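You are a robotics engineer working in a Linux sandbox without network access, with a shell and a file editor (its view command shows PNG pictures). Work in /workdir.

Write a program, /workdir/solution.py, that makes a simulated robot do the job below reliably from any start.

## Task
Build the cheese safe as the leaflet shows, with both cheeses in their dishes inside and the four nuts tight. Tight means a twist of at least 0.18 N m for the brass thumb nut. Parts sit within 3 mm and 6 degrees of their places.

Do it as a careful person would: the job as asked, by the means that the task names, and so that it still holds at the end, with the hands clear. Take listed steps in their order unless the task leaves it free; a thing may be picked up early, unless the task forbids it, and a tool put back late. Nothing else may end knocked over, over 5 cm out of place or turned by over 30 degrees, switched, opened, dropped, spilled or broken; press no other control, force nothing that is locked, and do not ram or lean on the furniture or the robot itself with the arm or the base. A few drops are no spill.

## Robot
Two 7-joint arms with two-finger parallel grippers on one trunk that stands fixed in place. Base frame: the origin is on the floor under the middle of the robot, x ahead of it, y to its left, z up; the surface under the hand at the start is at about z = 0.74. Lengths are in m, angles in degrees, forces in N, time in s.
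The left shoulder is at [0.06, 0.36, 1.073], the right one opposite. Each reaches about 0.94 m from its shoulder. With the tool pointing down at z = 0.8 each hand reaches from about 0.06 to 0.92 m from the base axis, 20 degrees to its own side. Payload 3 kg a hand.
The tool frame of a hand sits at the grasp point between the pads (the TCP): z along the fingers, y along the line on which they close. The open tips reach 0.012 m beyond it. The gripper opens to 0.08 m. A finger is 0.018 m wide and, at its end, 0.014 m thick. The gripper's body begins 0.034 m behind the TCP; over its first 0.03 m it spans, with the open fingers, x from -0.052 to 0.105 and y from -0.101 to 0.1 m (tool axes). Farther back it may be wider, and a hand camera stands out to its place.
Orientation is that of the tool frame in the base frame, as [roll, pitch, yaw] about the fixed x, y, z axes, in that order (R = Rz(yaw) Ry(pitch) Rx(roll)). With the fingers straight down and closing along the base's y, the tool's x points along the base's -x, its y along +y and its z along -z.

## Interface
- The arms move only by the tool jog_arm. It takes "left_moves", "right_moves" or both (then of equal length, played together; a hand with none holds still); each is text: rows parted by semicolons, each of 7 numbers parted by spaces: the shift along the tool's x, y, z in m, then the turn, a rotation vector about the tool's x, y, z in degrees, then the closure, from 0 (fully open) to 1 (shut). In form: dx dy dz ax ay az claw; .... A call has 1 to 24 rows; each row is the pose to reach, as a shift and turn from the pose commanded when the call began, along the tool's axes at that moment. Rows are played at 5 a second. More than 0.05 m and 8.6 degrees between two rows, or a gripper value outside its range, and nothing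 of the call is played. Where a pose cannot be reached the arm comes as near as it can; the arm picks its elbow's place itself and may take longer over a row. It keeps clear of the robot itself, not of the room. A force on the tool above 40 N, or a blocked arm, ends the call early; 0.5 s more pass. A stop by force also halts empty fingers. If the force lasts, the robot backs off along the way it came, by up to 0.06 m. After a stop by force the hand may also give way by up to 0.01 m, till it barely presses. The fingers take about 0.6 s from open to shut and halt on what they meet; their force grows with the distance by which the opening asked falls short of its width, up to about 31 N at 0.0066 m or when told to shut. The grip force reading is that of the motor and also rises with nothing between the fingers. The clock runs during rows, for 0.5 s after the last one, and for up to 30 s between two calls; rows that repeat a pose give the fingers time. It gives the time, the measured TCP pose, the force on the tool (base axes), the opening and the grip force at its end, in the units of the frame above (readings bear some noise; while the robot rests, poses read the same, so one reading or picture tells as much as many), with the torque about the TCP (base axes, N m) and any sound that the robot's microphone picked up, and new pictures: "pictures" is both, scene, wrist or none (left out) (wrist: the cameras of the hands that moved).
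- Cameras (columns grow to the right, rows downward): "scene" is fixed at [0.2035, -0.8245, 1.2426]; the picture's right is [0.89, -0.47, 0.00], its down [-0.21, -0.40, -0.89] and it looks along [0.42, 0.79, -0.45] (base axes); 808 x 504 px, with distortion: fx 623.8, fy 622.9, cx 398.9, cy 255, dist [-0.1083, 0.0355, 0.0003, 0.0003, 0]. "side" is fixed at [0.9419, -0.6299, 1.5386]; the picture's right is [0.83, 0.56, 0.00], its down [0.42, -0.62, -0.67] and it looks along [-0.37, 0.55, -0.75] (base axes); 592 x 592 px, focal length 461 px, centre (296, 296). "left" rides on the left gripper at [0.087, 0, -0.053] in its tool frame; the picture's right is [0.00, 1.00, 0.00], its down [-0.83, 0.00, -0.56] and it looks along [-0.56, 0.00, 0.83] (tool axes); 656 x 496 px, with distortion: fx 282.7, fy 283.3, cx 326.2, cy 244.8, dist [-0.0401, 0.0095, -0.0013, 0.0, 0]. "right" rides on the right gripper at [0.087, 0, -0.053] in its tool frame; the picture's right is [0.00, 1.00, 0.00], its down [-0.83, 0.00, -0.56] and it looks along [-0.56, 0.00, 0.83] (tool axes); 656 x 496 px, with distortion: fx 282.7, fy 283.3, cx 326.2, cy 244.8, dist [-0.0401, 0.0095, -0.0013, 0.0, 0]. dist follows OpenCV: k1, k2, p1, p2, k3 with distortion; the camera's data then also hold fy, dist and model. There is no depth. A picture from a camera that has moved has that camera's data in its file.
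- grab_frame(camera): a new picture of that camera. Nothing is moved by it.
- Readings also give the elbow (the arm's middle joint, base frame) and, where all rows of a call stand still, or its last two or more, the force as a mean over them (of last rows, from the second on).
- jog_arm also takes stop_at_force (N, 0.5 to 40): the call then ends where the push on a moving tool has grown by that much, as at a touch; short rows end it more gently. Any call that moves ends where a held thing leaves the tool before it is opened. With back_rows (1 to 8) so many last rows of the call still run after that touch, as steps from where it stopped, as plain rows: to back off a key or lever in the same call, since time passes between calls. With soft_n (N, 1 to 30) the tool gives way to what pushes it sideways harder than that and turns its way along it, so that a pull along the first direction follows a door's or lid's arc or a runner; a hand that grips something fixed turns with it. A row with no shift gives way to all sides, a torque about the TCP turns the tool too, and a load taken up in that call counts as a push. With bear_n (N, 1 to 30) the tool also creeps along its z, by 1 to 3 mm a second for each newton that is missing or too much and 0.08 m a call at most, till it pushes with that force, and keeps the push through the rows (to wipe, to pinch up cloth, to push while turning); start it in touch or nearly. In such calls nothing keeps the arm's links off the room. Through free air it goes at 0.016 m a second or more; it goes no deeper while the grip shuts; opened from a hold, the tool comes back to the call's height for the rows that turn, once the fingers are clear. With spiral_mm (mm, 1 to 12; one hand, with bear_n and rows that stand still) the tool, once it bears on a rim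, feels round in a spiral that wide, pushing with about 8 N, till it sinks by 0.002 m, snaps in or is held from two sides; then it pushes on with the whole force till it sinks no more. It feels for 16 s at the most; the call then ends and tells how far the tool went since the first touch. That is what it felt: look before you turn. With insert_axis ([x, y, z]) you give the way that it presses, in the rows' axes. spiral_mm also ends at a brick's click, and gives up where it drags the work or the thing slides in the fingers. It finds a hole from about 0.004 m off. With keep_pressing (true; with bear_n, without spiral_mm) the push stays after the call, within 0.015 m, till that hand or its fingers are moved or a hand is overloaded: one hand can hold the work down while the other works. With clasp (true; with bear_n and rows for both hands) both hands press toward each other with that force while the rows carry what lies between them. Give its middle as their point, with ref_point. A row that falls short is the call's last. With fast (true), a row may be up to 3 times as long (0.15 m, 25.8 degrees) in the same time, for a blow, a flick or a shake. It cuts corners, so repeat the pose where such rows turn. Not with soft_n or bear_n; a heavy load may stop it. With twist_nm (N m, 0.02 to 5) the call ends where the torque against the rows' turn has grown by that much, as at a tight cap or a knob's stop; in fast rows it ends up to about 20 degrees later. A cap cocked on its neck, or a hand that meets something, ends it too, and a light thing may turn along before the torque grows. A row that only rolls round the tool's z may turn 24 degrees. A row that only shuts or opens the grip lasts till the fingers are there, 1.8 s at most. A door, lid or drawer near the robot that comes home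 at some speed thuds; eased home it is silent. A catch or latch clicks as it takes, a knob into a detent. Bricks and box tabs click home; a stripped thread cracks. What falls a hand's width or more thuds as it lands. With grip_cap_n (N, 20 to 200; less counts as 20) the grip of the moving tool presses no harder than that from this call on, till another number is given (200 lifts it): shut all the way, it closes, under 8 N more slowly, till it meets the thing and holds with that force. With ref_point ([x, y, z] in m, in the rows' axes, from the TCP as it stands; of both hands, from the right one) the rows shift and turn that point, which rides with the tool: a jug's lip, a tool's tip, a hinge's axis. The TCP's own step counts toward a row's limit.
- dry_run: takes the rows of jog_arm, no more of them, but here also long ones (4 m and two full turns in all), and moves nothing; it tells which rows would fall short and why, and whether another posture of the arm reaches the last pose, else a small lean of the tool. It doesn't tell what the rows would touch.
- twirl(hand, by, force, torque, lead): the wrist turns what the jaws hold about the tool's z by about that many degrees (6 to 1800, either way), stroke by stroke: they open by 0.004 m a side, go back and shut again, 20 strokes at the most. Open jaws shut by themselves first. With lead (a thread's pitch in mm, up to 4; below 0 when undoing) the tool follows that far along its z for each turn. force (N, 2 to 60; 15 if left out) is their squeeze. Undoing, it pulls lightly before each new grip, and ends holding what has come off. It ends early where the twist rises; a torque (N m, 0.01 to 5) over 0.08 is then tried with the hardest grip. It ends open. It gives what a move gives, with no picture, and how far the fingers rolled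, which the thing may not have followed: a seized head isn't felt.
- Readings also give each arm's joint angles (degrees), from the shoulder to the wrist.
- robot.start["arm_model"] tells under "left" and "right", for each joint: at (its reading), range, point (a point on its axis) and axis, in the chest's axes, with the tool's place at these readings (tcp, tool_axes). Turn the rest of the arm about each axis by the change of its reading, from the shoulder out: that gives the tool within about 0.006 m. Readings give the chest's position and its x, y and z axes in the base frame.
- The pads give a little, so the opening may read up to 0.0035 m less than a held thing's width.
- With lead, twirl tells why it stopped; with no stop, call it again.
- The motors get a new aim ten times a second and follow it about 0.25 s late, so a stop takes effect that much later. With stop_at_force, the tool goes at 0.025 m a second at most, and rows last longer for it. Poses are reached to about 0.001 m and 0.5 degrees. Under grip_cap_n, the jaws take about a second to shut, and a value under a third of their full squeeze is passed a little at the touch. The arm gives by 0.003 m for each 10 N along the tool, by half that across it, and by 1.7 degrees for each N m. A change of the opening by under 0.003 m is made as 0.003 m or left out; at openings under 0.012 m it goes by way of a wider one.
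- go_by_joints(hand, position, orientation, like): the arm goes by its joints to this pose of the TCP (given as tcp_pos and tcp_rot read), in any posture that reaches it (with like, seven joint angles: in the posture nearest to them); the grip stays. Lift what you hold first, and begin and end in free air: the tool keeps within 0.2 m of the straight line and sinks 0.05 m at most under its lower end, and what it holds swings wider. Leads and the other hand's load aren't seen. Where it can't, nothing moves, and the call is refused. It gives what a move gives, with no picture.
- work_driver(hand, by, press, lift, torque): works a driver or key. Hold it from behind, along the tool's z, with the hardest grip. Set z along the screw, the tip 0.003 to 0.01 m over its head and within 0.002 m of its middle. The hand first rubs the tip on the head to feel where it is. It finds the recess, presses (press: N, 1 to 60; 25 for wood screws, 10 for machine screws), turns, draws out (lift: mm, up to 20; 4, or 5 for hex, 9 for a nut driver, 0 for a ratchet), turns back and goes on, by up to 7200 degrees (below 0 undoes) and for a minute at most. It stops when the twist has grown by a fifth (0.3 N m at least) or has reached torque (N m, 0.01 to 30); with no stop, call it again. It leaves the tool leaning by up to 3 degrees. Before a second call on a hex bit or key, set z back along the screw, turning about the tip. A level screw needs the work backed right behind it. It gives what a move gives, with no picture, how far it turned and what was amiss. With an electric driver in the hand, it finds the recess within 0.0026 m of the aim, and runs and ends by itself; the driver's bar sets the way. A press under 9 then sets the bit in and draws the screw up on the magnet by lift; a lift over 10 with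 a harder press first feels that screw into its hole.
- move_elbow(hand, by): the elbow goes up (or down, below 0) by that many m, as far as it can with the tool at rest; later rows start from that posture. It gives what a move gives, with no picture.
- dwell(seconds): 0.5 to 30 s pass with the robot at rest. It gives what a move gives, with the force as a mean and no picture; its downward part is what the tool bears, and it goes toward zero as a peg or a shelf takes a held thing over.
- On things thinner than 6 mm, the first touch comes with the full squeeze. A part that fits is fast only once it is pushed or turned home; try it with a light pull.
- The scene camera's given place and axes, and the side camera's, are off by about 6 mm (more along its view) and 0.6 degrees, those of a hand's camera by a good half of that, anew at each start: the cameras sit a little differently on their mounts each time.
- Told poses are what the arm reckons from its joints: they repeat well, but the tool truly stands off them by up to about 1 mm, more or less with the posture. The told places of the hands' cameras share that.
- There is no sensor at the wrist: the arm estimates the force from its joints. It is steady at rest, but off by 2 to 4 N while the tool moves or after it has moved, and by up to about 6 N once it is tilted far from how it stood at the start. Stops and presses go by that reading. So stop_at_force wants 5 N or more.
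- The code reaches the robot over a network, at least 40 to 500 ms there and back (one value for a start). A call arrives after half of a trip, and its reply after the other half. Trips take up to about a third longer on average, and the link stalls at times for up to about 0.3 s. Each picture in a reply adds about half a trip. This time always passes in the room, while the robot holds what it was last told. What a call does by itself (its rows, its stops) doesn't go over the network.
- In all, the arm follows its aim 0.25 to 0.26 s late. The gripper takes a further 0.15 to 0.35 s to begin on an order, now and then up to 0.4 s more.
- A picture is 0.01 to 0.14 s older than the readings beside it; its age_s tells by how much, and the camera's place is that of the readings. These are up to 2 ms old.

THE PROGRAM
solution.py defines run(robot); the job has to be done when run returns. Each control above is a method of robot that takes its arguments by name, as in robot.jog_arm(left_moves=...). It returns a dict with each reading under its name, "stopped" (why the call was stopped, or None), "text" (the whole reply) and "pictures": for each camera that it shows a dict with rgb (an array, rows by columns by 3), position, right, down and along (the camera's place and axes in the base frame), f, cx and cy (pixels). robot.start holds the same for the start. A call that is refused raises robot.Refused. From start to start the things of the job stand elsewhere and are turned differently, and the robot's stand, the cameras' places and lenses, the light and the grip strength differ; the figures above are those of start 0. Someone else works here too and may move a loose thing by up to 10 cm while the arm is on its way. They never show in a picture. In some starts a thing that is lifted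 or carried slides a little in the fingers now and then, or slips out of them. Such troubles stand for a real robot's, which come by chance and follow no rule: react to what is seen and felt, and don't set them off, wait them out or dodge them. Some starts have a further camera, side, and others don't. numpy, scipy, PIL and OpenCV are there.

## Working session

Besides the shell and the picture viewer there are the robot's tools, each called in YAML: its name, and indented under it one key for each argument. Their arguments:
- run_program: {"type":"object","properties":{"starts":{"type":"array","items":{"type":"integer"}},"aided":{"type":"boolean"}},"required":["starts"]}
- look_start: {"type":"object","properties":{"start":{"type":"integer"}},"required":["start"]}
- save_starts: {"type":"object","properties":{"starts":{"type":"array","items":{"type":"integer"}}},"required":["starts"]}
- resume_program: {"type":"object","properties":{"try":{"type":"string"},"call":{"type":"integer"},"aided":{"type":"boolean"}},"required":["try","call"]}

Start 0 reads:
time: 0.0
left_tcp_pos: [0.4941, 0.2419, 1.0257]
left_tcp_rot: [180.0, 0.0, -179.9]
left_ft_force: [0.0, 0.0, 0.0]
left_torque: [0.0, 0.0, 0.0]
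left_gripper_width: 0.08
left_grip_force: 0.1
left_joint angles: [7.5, -13.6, 7.6, 140.8, 2.3, 52.7, 13.6]
left_elbow: [0.063, 0.349, 1.399]
right_tcp_pos: [0.5122, -0.2608, 1.0653]
right_tcp_rot: [179.9, 0.1, -179.9]
right_ft_force: [0.0, 0.0, 0.0]
right_torque: [0.0, 0.0, 0.0]
right_gripper_width: 0.08
right_grip_force: 0.1
right_joint angles: [5.6, -14.2, 6.4, 135.2, 1.9, 58.8, 10.8]
right_elbow: [0.061, -0.3511, 1.399]
chest position: [-0.0, -0.0001, 1.073]
chest axes: [[1.0, 0.0004, 0.0], [-0.0004, 1.0, 0.0], [0.0, 0.0, 1.0]]
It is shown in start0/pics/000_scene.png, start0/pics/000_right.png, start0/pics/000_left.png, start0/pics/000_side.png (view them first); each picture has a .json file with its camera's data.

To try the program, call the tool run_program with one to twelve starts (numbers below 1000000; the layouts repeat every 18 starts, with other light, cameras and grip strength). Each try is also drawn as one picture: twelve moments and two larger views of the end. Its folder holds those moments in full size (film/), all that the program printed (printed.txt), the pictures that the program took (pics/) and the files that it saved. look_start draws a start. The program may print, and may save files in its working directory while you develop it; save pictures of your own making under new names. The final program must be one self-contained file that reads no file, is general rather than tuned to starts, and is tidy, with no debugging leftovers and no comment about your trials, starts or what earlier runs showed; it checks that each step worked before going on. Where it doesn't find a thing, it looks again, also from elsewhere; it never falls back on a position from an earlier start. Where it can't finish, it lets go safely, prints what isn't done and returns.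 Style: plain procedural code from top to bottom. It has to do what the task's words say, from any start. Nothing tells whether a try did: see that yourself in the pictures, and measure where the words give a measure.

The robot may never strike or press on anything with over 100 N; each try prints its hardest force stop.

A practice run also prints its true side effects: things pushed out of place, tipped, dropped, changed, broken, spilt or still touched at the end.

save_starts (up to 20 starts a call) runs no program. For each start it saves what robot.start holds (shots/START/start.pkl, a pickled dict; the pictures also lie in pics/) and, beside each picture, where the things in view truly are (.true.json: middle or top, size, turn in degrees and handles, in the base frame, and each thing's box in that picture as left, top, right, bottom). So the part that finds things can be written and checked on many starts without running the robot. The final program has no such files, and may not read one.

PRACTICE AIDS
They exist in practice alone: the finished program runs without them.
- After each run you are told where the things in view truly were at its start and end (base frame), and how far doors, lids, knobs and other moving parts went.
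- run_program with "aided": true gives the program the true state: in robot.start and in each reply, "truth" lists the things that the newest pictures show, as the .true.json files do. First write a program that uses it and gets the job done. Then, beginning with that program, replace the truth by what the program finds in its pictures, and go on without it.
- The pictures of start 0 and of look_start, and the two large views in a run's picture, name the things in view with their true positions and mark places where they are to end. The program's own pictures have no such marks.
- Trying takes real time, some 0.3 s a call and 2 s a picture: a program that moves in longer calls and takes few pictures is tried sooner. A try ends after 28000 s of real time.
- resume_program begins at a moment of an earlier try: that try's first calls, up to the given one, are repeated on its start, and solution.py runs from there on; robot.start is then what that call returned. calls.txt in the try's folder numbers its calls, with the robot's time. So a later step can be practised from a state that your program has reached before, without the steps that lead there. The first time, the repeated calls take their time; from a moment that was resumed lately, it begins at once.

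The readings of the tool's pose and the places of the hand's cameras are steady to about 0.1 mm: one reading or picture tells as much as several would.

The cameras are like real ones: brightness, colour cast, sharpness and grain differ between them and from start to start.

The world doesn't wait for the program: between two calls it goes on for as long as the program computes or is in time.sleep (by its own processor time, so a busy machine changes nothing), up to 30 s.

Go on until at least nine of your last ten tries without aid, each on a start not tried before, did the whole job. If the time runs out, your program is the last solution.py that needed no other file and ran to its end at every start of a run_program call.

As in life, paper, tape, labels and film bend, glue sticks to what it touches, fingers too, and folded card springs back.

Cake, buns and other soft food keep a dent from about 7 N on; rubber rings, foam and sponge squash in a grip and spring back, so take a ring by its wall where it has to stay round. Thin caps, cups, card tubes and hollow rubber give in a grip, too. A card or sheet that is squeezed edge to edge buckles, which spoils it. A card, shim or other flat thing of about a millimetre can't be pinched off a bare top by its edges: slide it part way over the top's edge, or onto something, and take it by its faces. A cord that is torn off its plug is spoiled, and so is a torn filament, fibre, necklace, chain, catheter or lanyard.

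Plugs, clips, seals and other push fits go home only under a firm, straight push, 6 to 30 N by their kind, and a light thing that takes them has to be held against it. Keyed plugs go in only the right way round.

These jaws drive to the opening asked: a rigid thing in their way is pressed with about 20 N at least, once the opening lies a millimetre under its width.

```bash
cd /workdir; ls -laR . | head -50; cat start0/pics/*.json; nproc; free -g; python3 --version
```

```text
.:
total 16
drwxr-xr-x  4 agent agent 4096 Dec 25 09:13 .
drwxr-xr-x 22 root  root  4096 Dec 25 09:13 ..
drwxr-xr-x  2 agent agent 4096 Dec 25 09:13 pics
drwxr-xr-x  3 agent agent 4096 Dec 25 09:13 start0

./pics:
total 8
drwxr-xr-x 2 agent agent 4096 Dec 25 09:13 .
drwxr-xr-x 4 agent agent 4096 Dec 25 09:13 ..

./start0:
total 12
drwxr-xr-x 3 agent agent 4096 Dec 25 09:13 .
drwxr-xr-x 4 agent agent 4096 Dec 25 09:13 ..
drwxr-xr-x 2 agent agent 4096 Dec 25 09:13 pics

./start0/pics:
total 2048
drwxr-xr-x 2 agent agent   4096 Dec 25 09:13 .
drwxr-xr-x 3 agent agent   4096 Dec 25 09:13 ..
-rw-r--r-- 1 agent agent    272 Jan  1  1970 000_left.json
-rw-r--r-- 1 agent agent 405386 Jan  1  1970 000_left.png
-rw-r--r-- 1 agent agent    270 Jan  1  1970 000_right.json
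-rw-r--r-- 1 agent agent 442737 Jan  1  1970 000_right.png
-rw-r--r-- 1 agent agent    276 Jan  1  1970 000_scene.json
-rw-r--r-- 1 agent agent 633919 Jan  1  1970 000_scene.png
-rw-r--r-- 1 agent agent    197 Jan  1  1970 000_side.json
-rw-r--r-- 1 agent agent 584523 Jan  1  1970 000_side.png
{"position": [0.4077, 0.2423, 1.0799], "right": [-0.0009, 1.0, -0.0003], "down": [0.8268, 0.0009, 0.5624], "along": [0.5624, 0.0002, -0.8269], "f": 282.7, "cx": 326.2, "cy": 244.8, "fy": 283.3, "dist": [-0.0401, 0.0095, -0.0013, 0.0, 0], "model": "radial", "age_s": 0.133}{"position": [0.4261, -0.2606, 1.1205], "right": [-0.0015, 1.0, 0.0007], "down": [0.826, 0.0009, 0.5636], "along": [0.5636, 0.0014, -0.826], "f": 282.7, "cx": 326.2, "cy": 244.8, "fy": 283.3, "dist": [-0.0401, 0.0095, -0.0013, 0.0, 0], "model": "radial", "age_s": 0.126}{"position": [0.2035, -0.8245, 1.2426], "right": [0.8851, -0.4655, 0.0], "down": [-0.2105, -0.4002, -0.8919], "along": [0.4152, 0.7894, -0.4522], "f": 623.8, "cx": 398.9, "cy": 255.0, "fy": 622.9, "dist": [-0.1083, 0.0355, 0.0003, 0.0003, 0], "model": "radial", "age_s": 0.12}{"position": [0.9419, -0.6299, 1.5386], "right": [0.8298, 0.558, 0.0], "down": [0.4162, -0.6189, -0.6662], "along": [-0.3717, 0.5528, -0.7458], "f": 460.6, "cx": 296.0, "cy": 296.0, "age_s": 0.115}2
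               total        used        free      shared  buff/cache   available
Mem:               3           0           3           0           0           3
Swap:              0           0           0
Python 3.13.15
```

View /workdir/start0/pics/000_scene.png

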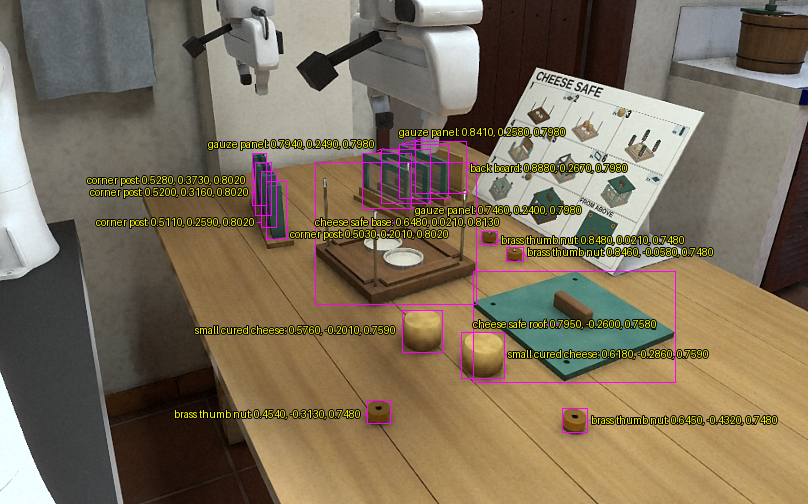

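View /workdir/start0/pics/000_right.png

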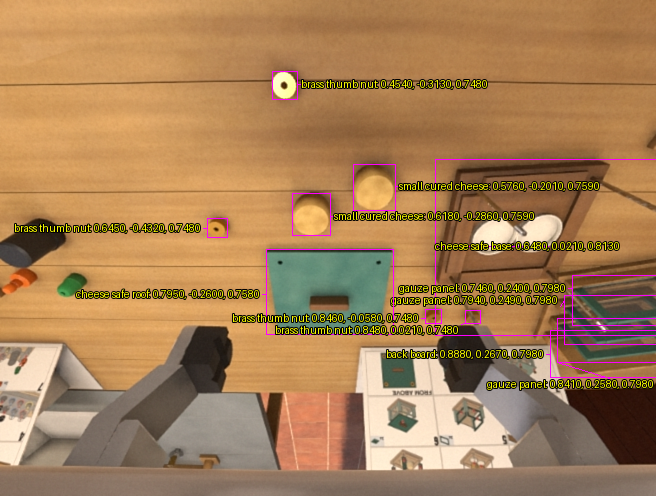

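View /workdir/start0/pics/000_left.png

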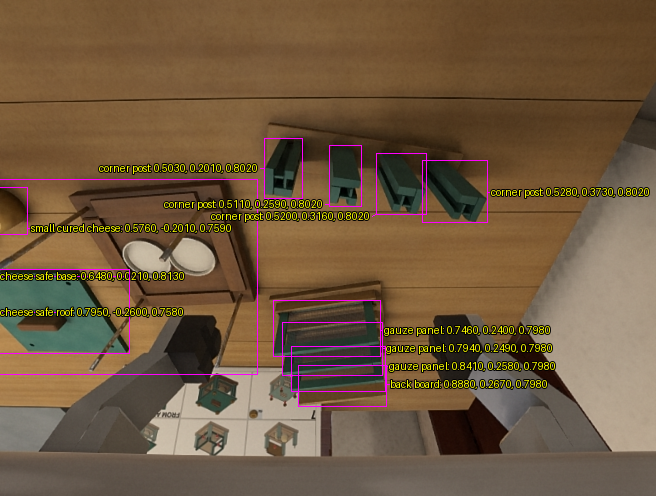

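View /workdir/start0/pics/000_side.png

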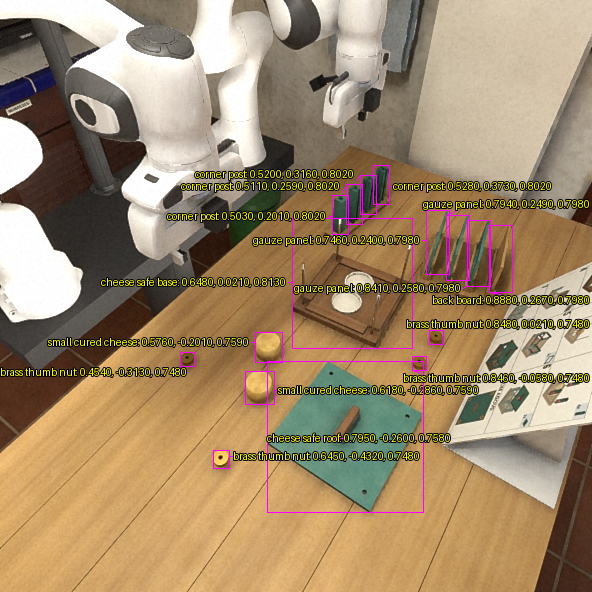

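save_starts:
  starts: [0,1,2,3,4,5,6,7,8,9,10,11,12,13,14,15,16,17]

```text
shots/0: start.pkl, pics/000_scene.true.json, pics/000_right.true.json, pics/000_left.true.json, pics/000_side.true.json
shots/1: start.pkl, pics/000_scene.true.json, pics/000_right.true.json, pics/000_left.true.json, pics/000_side.true.json
shots/2: start.pkl, pics/000_scene.true.json, pics/000_right.true.json, pics/000_left.true.json, pics/000_side.true.json
shots/3: start.pkl, pics/000_scene.true.json, pics/000_right.true.json, pics/000_left.true.json, pics/000_side.true.json
shots/4: start.pkl, pics/000_scene.true.json, pics/000_right.true.json, pics/000_left.true.json, pics/000_side.true.json
shots/5: start.pkl, pics/000_scene.true.json, pics/000_right.true.json, pics/000_left.true.json, pics/000_side.true.json
shots/6: start.pkl, pics/000_scene.true.json, pics/000_right.true.json, pics/000_left.true.json, pics/000_side.true.json
shots/7: start.pkl, pics/000_scene.true.json, pics/000_right.true.json, pics/000_left.true.json, pics/000_side.true.json
shots/8: start.pkl, pics/000_scene.true.json, pics/000_right.true.json, pics/000_left.true.json, pics/000_side.true.json
shots/9: start.pkl, pics/000_scene.true.json, pics/000_right.true.json, pics/000_left.true.json, pics/000_side.true.json
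shots/10: start.pkl, pics/000_scene.true.json, pics/000_right.true.json, pics/000_left.true.json, pics/000_side.true.json
shots/11: start.pkl, pics/000_scene.true.json, pics/000_right.true.json, pics/000_left.true.json, pics/000_side.true.json
shots/12: start.pkl, pics/000_scene.true.json, pics/000_right.true.json, pics/000_left.true.json, pics/000_side.true.json
shots/13: start.pkl, pics/000_scene.true.json, pics/000_right.true.json, pics/000_left.true.json, pics/000_side.true.json
shots/14: start.pkl, pics/000_scene.true.json, pics/000_right.true.json, pics/000_left.true.json, pics/000_side.true.json
shots/15: start.pkl, pics/000_scene.true.json, pics/000_right.true.json, pics/000_left.true.json, pics/000_side.true.json
shots/16: start.pkl, pics/000_scene.true.json, pics/000_right.true.json, pics/000_left.true.json, pics/000_side.true.json
shots/17: start.pkl, pics/000_scene.true.json, pics/000_right.true.json, pics/000_left.true.json, pics/000_side.true.json
```

look_start:
  start: 1

```text
time: 0.0
left_tcp_pos: [0.5593, 0.2807, 1.0755]
left_tcp_rot: [-180.0, 0.0, 179.9]
left_ft_force: [0.0, 0.0, 0.0]
left_torque: [0.0, 0.0, 0.0]
left_gripper_width: 0.0799
left_grip_force: 0.0
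left_joint angles: [5.1, -7.3, 3.8, 126.4, 0.5, 60.9, 8.5]
left_elbow: [0.1008, 0.351, 1.3971]
right_tcp_pos: [0.6213, -0.3189, 1.0178]
right_tcp_rot: [-179.8, -0.1, -179.9]
right_ft_force: [0.0, 0.0, 0.0]
right_torque: [0.0, 0.0, 0.0]
right_gripper_width: 0.0799
right_grip_force: 0.1
right_joint angles: [5.6, 5.8, -1.3, 119.5, -0.1, 54.8, 4.1]
right_elbow: [0.1728, -0.3509, 1.3789]
chest position: [-0.0, 0.0001, 1.073]
chest axes: [[1.0, -0.0002, 0.0], [0.0002, 1.0, 0.0], [0.0, 0.0, 1.0]]
pictures: runs/002_start1/pics/000_scene.png, runs/002_start1/pics/000_right.png, runs/002_start1/pics/000_left.png, runs/002_start1/pics/000_side.png
```

```bash
cd /workdir; ls shots/0 shots/0/pics; for f in shots/0/pics/*.true.json; do echo $f; cat $f; echo; done; python3 -c "
import pickle
d=pickle.load(open('shots/0/start.pkl','rb'))
for k,v in d.items():
    if k!='pictures': print(k, v)
for k,v in d['pictures'].items(): print(k,{a:(b if a!='rgb' else b.shape) for a,b in v.items()})
"; pip list 2>/dev/null
```

```text
shots/0:
pics
start.pkl

shots/0/pics:
000_left.json
000_left.png
000_left.true.json
000_right.json
000_right.png
000_right.true.json
000_scene.json
000_scene.png
000_scene.true.json
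000_side.json
000_side.png
000_side.true.json
shots/0/pics/000_left.true.json
{"time_s": 0.0, "things": [{"name": "cheese safe base", "centre": [0.648, 0.021, 0.813], "size": [0.2, 0.2, 0.147], "yaw": -86.0, "tilt": 0, "foot_top_z": [0.74, 0.887], "box": [-7, 179, 257, 374]}, {"name": "corner post", "centre": [0.528, 0.373, 0.802], "size": [0.024, 0.024, 0.1], "yaw": -98.0, "tilt": 0, "foot_top_z": [0.752, 0.852], "box": [422, 160, 487, 222]}, {"name": "corner post", "centre": [0.52, 0.316, 0.802], "size": [0.024, 0.024, 0.1], "yaw": -98.0, "tilt": 0, "foot_top_z": [0.752, 0.852], "box": [376, 153, 426, 214]}, {"name": "corner post", "centre": [0.511, 0.259, 0.802], "size": [0.024, 0.024, 0.1], "yaw": -8.0, "tilt": 0, "foot_top_z": [0.752, 0.852], "box": [329, 145, 361, 206]}, {"name": "corner post", "centre": [0.503, 0.201, 0.802], "size": [0.024, 0.024, 0.1], "yaw": 82.0, "tilt": 0, "foot_top_z": [0.752, 0.852], "box": [264, 138, 302, 198]}, {"name": "gauze panel", "centre": [0.746, 0.24, 0.798], "size": [0.149, 0.006, 0.093], "yaw": -79.0, "tilt": 0, "foot_top_z": [0.752, 0.845], "box": [273, 300, 380, 356]}, {"name": "gauze panel", "centre": [0.794, 0.249, 0.798], "size": [0.149, 0.006, 0.093], "yaw": -79.0, "tilt": 0, "foot_top_z": [0.752, 0.845], "box": [282, 322, 382, 375]}, {"name": "gauze panel", "centre": [0.841, 0.258, 0.798], "size": [0.149, 0.006, 0.093], "yaw": -79.0, "tilt": 0, "foot_top_z": [0.752, 0.845], "box": [291, 346, 385, 391]}, {"name": "back board", "centre": [0.888, 0.267, 0.798], "size": [0.148, 0.006, 0.093], "yaw": -79.0, "tilt": 0, "foot_top_z": [0.752, 0.845], "box": [298, 365, 386, 406]}, {"name": "small cured cheese", "centre": [0.576, -0.201, 0.759], "size": [0.055, 0.055, 0.038], "yaw": 151.0, "tilt": 0, "foot_top_z": [0.74, 0.778], "box":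 [-9, 187, 27, 234]}, {"name": "small cured cheese", "centre": [0.618, -0.286, 0.759], "size": [0.055, 0.055, 0.038], "yaw": 86.0, "tilt": 0, "foot_top_z": [0.74, 0.778]}, {"name": "cheese safe roof", "centre": [0.795, -0.26, 0.758], "size": [0.206, 0.206, 0.036], "yaw": -90.0, "tilt": 0, "foot_top_z": [0.74, 0.776], "box": [-9, 269, 129, 353]}, {"name": "brass thumb nut", "centre": [0.454, -0.313, 0.748], "size": [0.027, 0.027, 0.016], "yaw": 54.0, "tilt": 0, "foot_top_z": [0.74, 0.756]}, {"name": "brass thumb nut", "centre": [0.645, -0.432, 0.748], "size": [0.027, 0.027, 0.016], "yaw": -113.0, "tilt": 0, "foot_top_z": [0.74, 0.756]}, {"name": "brass thumb nut", "centre": [0.846, -0.058, 0.748], "size": [0.027, 0.027, 0.016], "yaw": 8.0, "tilt": 0, "foot_top_z": [0.74, 0.756]}, {"name": "brass thumb nut", "centre": [0.848, 0.021, 0.748], "size": [0.027, 0.027, 0.016], "yaw": 100.0, "tilt": 0, "foot_top_z": [0.74, 0.756]}]}
shots/0/pics/000_right.true.json
{"time_s": 0.0, "things": [{"name": "cheese safe base", "centre": [0.648, 0.021, 0.813], "size": [0.2, 0.2, 0.147], "yaw": -86.0, "tilt": 0, "foot_top_z": [0.74, 0.887], "box": [435, 159, 661, 335]}, {"name": "corner post", "centre": [0.528, 0.373, 0.802], "size": [0.024, 0.024, 0.1], "yaw": -98.0, "tilt": 0, "foot_top_z": [0.752, 0.852]}, {"name": "corner post", "centre": [0.52, 0.316, 0.802], "size": [0.024, 0.024, 0.1], "yaw": -98.0, "tilt": 0, "foot_top_z": [0.752, 0.852]}, {"name": "corner post", "centre": [0.511, 0.259, 0.802], "size": [0.024, 0.024, 0.1], "yaw": -8.0, "tilt": 0, "foot_top_z": [0.752, 0.852]}, {"name": "corner post", "centre": [0.503, 0.201, 0.802], "size": [0.024, 0.024, 0.1], "yaw": 82.0, "tilt": 0, "foot_top_z": [0.752, 0.852]}, {"name": "gauze panel", "centre": [0.746, 0.24, 0.798], "size": [0.149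, 0.006, 0.093], "yaw": -79.0, "tilt": 0, "foot_top_z": [0.752, 0.845], "box": [572, 275, 661, 325]}, {"name": "gauze panel", "centre": [0.794, 0.249, 0.798], "size": [0.149, 0.006, 0.093], "yaw": -79.0, "tilt": 0, "foot_top_z": [0.752, 0.845], "box": [564, 295, 661, 344]}, {"name": "gauze panel", "centre": [0.841, 0.258, 0.798], "size": [0.149, 0.006, 0.093], "yaw": -79.0, "tilt": 0, "foot_top_z": [0.752, 0.845], "box": [557, 318, 661, 362]}, {"name": "back board", "centre": [0.888, 0.267, 0.798], "size": [0.148, 0.006, 0.093], "yaw": -79.0, "tilt": 0, "foot_top_z": [0.752, 0.845], "box": [550, 330, 661, 377]}, {"name": "small cured cheese", "centre": [0.576, -0.201, 0.759], "size": [0.055, 0.055, 0.038], "yaw": 151.0, "tilt": 0, "foot_top_z": [0.74, 0.778], "box": [353, 164, 395, 210]}, {"name": "small cured cheese", "centre": [0.618, -0.286, 0.759], "size": [0.055, 0.055, 0.038], "yaw": 86.0, "tilt": 0, "foot_top_z": [0.74, 0.778], "box": [292, 193, 330, 235]}, {"name": "cheese safe roof", "centre": [0.795, -0.26, 0.758], "size": [0.206, 0.206, 0.036], "yaw": -90.0, "tilt": 0, "foot_top_z": [0.74, 0.776], "box": [266, 249, 393, 334]}, {"name": "brass thumb nut", "centre": [0.454, -0.313, 0.748], "size": [0.027, 0.027, 0.016], "yaw": 54.0, "tilt": 0, "foot_top_z": [0.74, 0.756], "box": [272, 71, 297, 99]}, {"name": "brass thumb nut", "centre": [0.645, -0.432, 0.748], "size": [0.027, 0.027, 0.016], "yaw": -113.0, "tilt": 0, "foot_top_z": [0.74, 0.756], "box": [207, 218, 227, 237]}, {"name": "brass thumb nut", "centre": [0.846, -0.058, 0.748], "size": [0.027, 0.027, 0.016], "yaw": 8.0, "tilt": 0, "foot_top_z": [0.74, 0.756], "box": [425, 309, 441, 323]}, {"name": "brass thumb nut", "centre": [0.848, 0.021, 0.748], "size": [0.027, 0.027, 0.016], "yaw": 100.0, "tilt": 0, "foot_top_z":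 [0.74, 0.756], "box": [465, 310, 480, 323]}]}
shots/0/pics/000_scene.true.json
{"time_s": 0.0, "things": [{"name": "cheese safe base", "centre": [0.648, 0.021, 0.813], "size": [0.2, 0.2, 0.147], "yaw": -86.0, "tilt": 0, "foot_top_z": [0.74, 0.887], "box": [315, 162, 476, 304]}, {"name": "corner post", "centre": [0.528, 0.373, 0.802], "size": [0.024, 0.024, 0.1], "yaw": -98.0, "tilt": 0, "foot_top_z": [0.752, 0.852], "box": [252, 153, 266, 205]}, {"name": "corner post", "centre": [0.52, 0.316, 0.802], "size": [0.024, 0.024, 0.1], "yaw": -98.0, "tilt": 0, "foot_top_z": [0.752, 0.852], "box": [255, 162, 271, 215]}, {"name": "corner post", "centre": [0.511, 0.259, 0.802], "size": [0.024, 0.024, 0.1], "yaw": -8.0, "tilt": 0, "foot_top_z": [0.752, 0.852], "box": [261, 171, 276, 227]}, {"name": "corner post", "centre": [0.503, 0.201, 0.802], "size": [0.024, 0.024, 0.1], "yaw": 82.0, "tilt": 0, "foot_top_z": [0.752, 0.852], "box": [266, 181, 286, 239]}, {"name": "gauze panel", "centre": [0.746, 0.24, 0.798], "size": [0.149, 0.006, 0.093], "yaw": -79.0, "tilt": 0, "foot_top_z": [0.752, 0.845], "box": [362, 153, 411, 208]}, {"name": "gauze panel", "centre": [0.794, 0.249, 0.798], "size": [0.149, 0.006, 0.093], "yaw": -79.0, "tilt": 0, "foot_top_z": [0.752, 0.845], "box": [381, 149, 430, 203]}, {"name": "gauze panel", "centre": [0.841, 0.258, 0.798], "size": [0.149, 0.006, 0.093], "yaw": -79.0, "tilt": 0, "foot_top_z": [0.752, 0.845], "box": [399, 144, 448, 198]}, {"name": "back board", "centre": [0.888, 0.267, 0.798], "size": [0.148, 0.006, 0.093], "yaw": -79.0, "tilt": 0, "foot_top_z": [0.752, 0.845], "box": [415, 141, 466, 193]}, {"name": "small cured cheese", "centre": [0.576, -0.201, 0.759], "size": [0.055, 0.055, 0.038], "yaw": 151.0, "tilt": 0, "foot_top_z": [0.74, 0.778],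 "box": [402, 310, 442, 352]}, {"name": "small cured cheese", "centre": [0.618, -0.286, 0.759], "size": [0.055, 0.055, 0.038], "yaw": 86.0, "tilt": 0, "foot_top_z": [0.74, 0.778], "box": [461, 332, 504, 378]}, {"name": "cheese safe roof", "centre": [0.795, -0.26, 0.758], "size": [0.206, 0.206, 0.036], "yaw": -90.0, "tilt": 0, "foot_top_z": [0.74, 0.776], "box": [473, 271, 675, 382]}, {"name": "brass thumb nut", "centre": [0.454, -0.313, 0.748], "size": [0.027, 0.027, 0.016], "yaw": 54.0, "tilt": 0, "foot_top_z": [0.74, 0.756], "box": [367, 400, 390, 423]}, {"name": "brass thumb nut", "centre": [0.645, -0.432, 0.748], "size": [0.027, 0.027, 0.016], "yaw": -113.0, "tilt": 0, "foot_top_z": [0.74, 0.756], "box": [562, 408, 587, 432]}, {"name": "brass thumb nut", "centre": [0.846, -0.058, 0.748], "size": [0.027, 0.027, 0.016], "yaw": 8.0, "tilt": 0, "foot_top_z": [0.74, 0.756], "box": [506, 247, 523, 261]}, {"name": "brass thumb nut", "centre": [0.848, 0.021, 0.748], "size": [0.027, 0.027, 0.016], "yaw": 100.0, "tilt": 0, "foot_top_z": [0.74, 0.756], "box": [481, 231, 497, 244]}]}
shots/0/pics/000_side.true.json
{"time_s": 0.0, "things": [{"name": "cheese safe base", "centre": [0.648, 0.021, 0.813], "size": [0.2, 0.2, 0.147], "yaw": -86.0, "tilt": 0, "foot_top_z": [0.74, 0.887], "box": [292, 218, 412, 348]}, {"name": "corner post", "centre": [0.528, 0.373, 0.802], "size": [0.024, 0.024, 0.1], "yaw": -98.0, "tilt": 0, "foot_top_z": [0.752, 0.852], "box": [373, 165, 389, 204]}, {"name": "corner post", "centre": [0.52, 0.316, 0.802], "size": [0.024, 0.024, 0.1], "yaw": -98.0, "tilt": 0, "foot_top_z": [0.752, 0.852], "box": [360, 175, 376, 214]}, {"name": "corner post", "centre": [0.511, 0.259, 0.802], "size": [0.024, 0.024, 0.1], "yaw": -8.0, "tilt": 0, "foot_top_z": [0.752, 0.852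], "box": [346, 184, 362, 224]}, {"name": "corner post", "centre": [0.503, 0.201, 0.802], "size": [0.024, 0.024, 0.1], "yaw": 82.0, "tilt": 0, "foot_top_z": [0.752, 0.852], "box": [332, 195, 348, 234]}, {"name": "gauze panel", "centre": [0.746, 0.24, 0.798], "size": [0.149, 0.006, 0.093], "yaw": -79.0, "tilt": 0, "foot_top_z": [0.752, 0.845], "box": [426, 210, 449, 274]}, {"name": "gauze panel", "centre": [0.794, 0.249, 0.798], "size": [0.149, 0.006, 0.093], "yaw": -79.0, "tilt": 0, "foot_top_z": [0.752, 0.845], "box": [446, 215, 469, 280]}, {"name": "gauze panel", "centre": [0.841, 0.258, 0.798], "size": [0.149, 0.006, 0.093], "yaw": -79.0, "tilt": 0, "foot_top_z": [0.752, 0.845], "box": [467, 220, 490, 286]}, {"name": "back board", "centre": [0.888, 0.267, 0.798], "size": [0.148, 0.006, 0.093], "yaw": -79.0, "tilt": 0, "foot_top_z": [0.752, 0.845], "box": [489, 225, 512, 292]}, {"name": "small cured cheese", "centre": [0.576, -0.201, 0.759], "size": [0.055, 0.055, 0.038], "yaw": 151.0, "tilt": 0, "foot_top_z": [0.74, 0.778], "box": [255, 332, 282, 362]}, {"name": "small cured cheese", "centre": [0.618, -0.286, 0.759], "size": [0.055, 0.055, 0.038], "yaw": 86.0, "tilt": 0, "foot_top_z": [0.74, 0.778], "box": [245, 371, 274, 404]}, {"name": "cheese safe roof", "centre": [0.795, -0.26, 0.758], "size": [0.206, 0.206, 0.036], "yaw": -90.0, "tilt": 0, "foot_top_z": [0.74, 0.776], "box": [267, 361, 423, 512]}, {"name": "brass thumb nut", "centre": [0.454, -0.313, 0.748], "size": [0.027, 0.027, 0.016], "yaw": 54.0, "tilt": 0, "foot_top_z": [0.74, 0.756], "box": [180, 352, 194, 366]}, {"name": "brass thumb nut", "centre": [0.645, -0.432, 0.748], "size": [0.027, 0.027, 0.016], "yaw": -113.0, "tilt": 0, "foot_top_z": [0.74, 0.756], "box": [213, 450, 229, 468]}, {"name": "brass thumb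 nut", "centre": [0.846, -0.058, 0.748], "size": [0.027, 0.027, 0.016], "yaw": 8.0, "tilt": 0, "foot_top_z": [0.74, 0.756], "box": [412, 356, 426, 370]}, {"name": "brass thumb nut", "centre": [0.848, 0.021, 0.748], "size": [0.027, 0.027, 0.016], "yaw": 100.0, "tilt": 0, "foot_top_z": [0.74, 0.756], "box": [429, 330, 443, 344]}]}
stopped None
text time: 0.0
left_tcp_pos: [0.4941, 0.2419, 1.0257]
left_tcp_rot: [180.0, 0.0, -179.9]
left_ft_force: [0.0, 0.0, 0.0]
left_torque: [0.0, 0.0, 0.0]
left_gripper_width: 0.08
left_grip_force: 0.1
left_joint angles: [7.5, -13.6, 7.6, 140.8, 2.3, 52.7, 13.6]
left_elbow: [0.063, 0.349, 1.399]
right_tcp_pos: [0.5122, -0.2608, 1.0653]
right_tcp_rot: [179.9, 0.1, -179.9]
right_ft_force: [0.0, 0.0, 0.0]
right_torque: [0.0, 0.0, 0.0]
right_gripper_width: 0.08
right_grip_force: 0.1
right_joint angles: [5.6, -14.2, 6.4, 135.2, 1.9, 58.8, 10.8]
right_elbow: [0.061, -0.3511, 1.399]
chest position: [-0.0, -0.0001, 1.073]
chest axes: [[1.0, 0.0004, 0.0], [-0.0004, 1.0, 0.0], [0.0, 0.0, 1.0]]
time 0.0
left_tcp_pos [0.4941, 0.2419, 1.0257]
left_tcp_rot [180.0, 0.0, -179.9]
left_ft_force [0.0, 0.0, 0.0]
left_torque [0.0, 0.0, 0.0]
left_gripper_width 0.08
left_grip_force 0.1
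left_joint angles [7.5, -13.6, 7.6, 140.8, 2.3, 52.7, 13.6]
left_elbow [0.063, 0.349, 1.399]
right_tcp_pos [0.5122, -0.2608, 1.0653]
right_tcp_rot [179.9, 0.1, -179.9]
right_ft_force [0.0, 0.0, 0.0]
right_torque [0.0, 0.0, 0.0]
right_gripper_width 0.08
right_grip_force 0.1
right_joint angles [5.6, -14.2, 6.4, 135.2, 1.9, 58.8, 10.8]
right_elbow [0.061, -0.3511, 1.399]
chest position [-0.0, -0.0001, 1.073]
chest axes [[1.0, 0.0004, 0.0], [-0.0004, 1.0, 0.0], [0.0, 0.0, 1.0]]
arm_model {'left': {'at': [7.45, -13.63, 7.64, 140.78, 2.25, 52.73, 13.55], 'range': [[-164.0, 164.0], [-99.0, 99.0], [-164.0, 164.0], [6.0, 174.0], [-164.0, 164.0], [-33.0, 179.0], [-209.0, 119.0]], 'point': [[0.06, 0.36, 0.0], [0.06, 0.36, 0.0], [-0.0138, 0.3697, 0.3071], [0.0636, 0.3485, 0.3264], [0.4085, 0.2622, 0.1596], [0.4085, 0.2622, 0.1596], [0.4941, 0.2417, 0.0526]], 'axis': [[0.0, 0.0, -1.0], [0.1297, 0.9916, 0.0], [0.2336, -0.0306, -0.9719], [0.2566, 0.966, 0.0313], [-0.774, 0.186, 0.6053], [0.2337, 0.9723, 0.0], [-0.0003, 0.0001, 1.0]], 'slides': [False, False, False, False, False, False, False], 'tcp': [0.4942, 0.2417, -0.0474], 'tool_axes': [[-1.0, -0.0007, -0.0003], [-0.0007, 1.0, -0.0001], [0.0003, -0.0001, -1.0]]}, 'right': {'at': [5.6, -14.22, 6.42, 135.19, 1.88, 58.85, 10.79], 'range': [[-164.0, 164.0], [-99.0, 99.0], [-164.0, 164.0], [6.0, 174.0], [-164.0, 164.0], [-33.0, 179.0], [-209.0, 119.0]], 'point': [[0.06, -0.36, 0.0], [0.06, -0.36, 0.0], [-0.0173, -0.3676, 0.3063], [0.0609, -0.3506, 0.3265], [0.4253, -0.2779, 0.1991], [0.4253, -0.2779, 0.1991], [0.5119, -0.2613, 0.0923]], 'axis': [[0.0, 0.0, 1.0], [-0.0975, 0.9952, 0.0], [-0.2445, -0.024, 0.9694], [-0.2048, 0.9784, -0.0275], [0.8414, 0.1617, -0.5157], [-0.1883, 0.9821, 0.0006], [0.0018, 0.001, -1.0]], 'slides': [False, False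, False, False, False, False, False], 'tcp': [0.5121, -0.2612, -0.0077], 'tool_axes': [[-1.0, -0.0011, -0.0018], [-0.0011, 1.0, 0.001], [0.0018, 0.001, -1.0]]}}
scene {'position': array([ 0.2035, -0.8245,  1.2426]), 'right': array([ 0.8851, -0.4655,  0.    ]), 'down': array([-0.2105, -0.4002, -0.8919]), 'along': array([ 0.4152,  0.7894, -0.4522]), 'f': 623.8, 'cx': 398.9, 'cy': 255.0, 'fy': 622.9, 'dist': array([-0.1083,  0.0355,  0.0003,  0.0003,  0.    ]), 'model': 'radial', 'age_s': 0.12, 'rgb': (504, 808, 3)}
right {'position': array([ 0.4261, -0.2606,  1.1205]), 'right': array([-1.5e-03,  1.0e+00,  7.0e-04]), 'down': array([0.826 , 0.0009, 0.5636]), 'along': array([ 0.5636,  0.0014, -0.826 ]), 'f': 282.7, 'cx': 326.2, 'cy': 244.8, 'fy': 283.3, 'dist': array([-0.0401,  0.0095, -0.0013,  0.    ,  0.    ]), 'model': 'radial', 'age_s': 0.126, 'rgb': (496, 656, 3)}
left {'position': array([0.4077, 0.2423, 1.0799]), 'right': array([-9.e-04,  1.e+00, -3.e-04]), 'down': array([0.8268, 0.0009, 0.5624]), 'along': array([ 5.624e-01,  2.000e-04, -8.269e-01]), 'f': 282.7, 'cx': 326.2, 'cy': 244.8, 'fy': 283.3, 'dist': array([-0.0401,  0.0095, -0.0013,  0.    ,  0.    ]), 'model': 'radial', 'age_s': 0.133, 'rgb': (496, 656, 3)}
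side {'position': array([ 0.9419, -0.6299,  1.5386]), 'right': array([0.8298, 0.558 , 0.    ]), 'down': array([ 0.4162, -0.6189, -0.6662]), 'along': array([-0.3717,  0.5528, -0.7458]), 'f': 460.6, 'cx': 296.0, 'cy': 296.0, 'age_s': 0.115, 'rgb': (592, 592, 3)}
```

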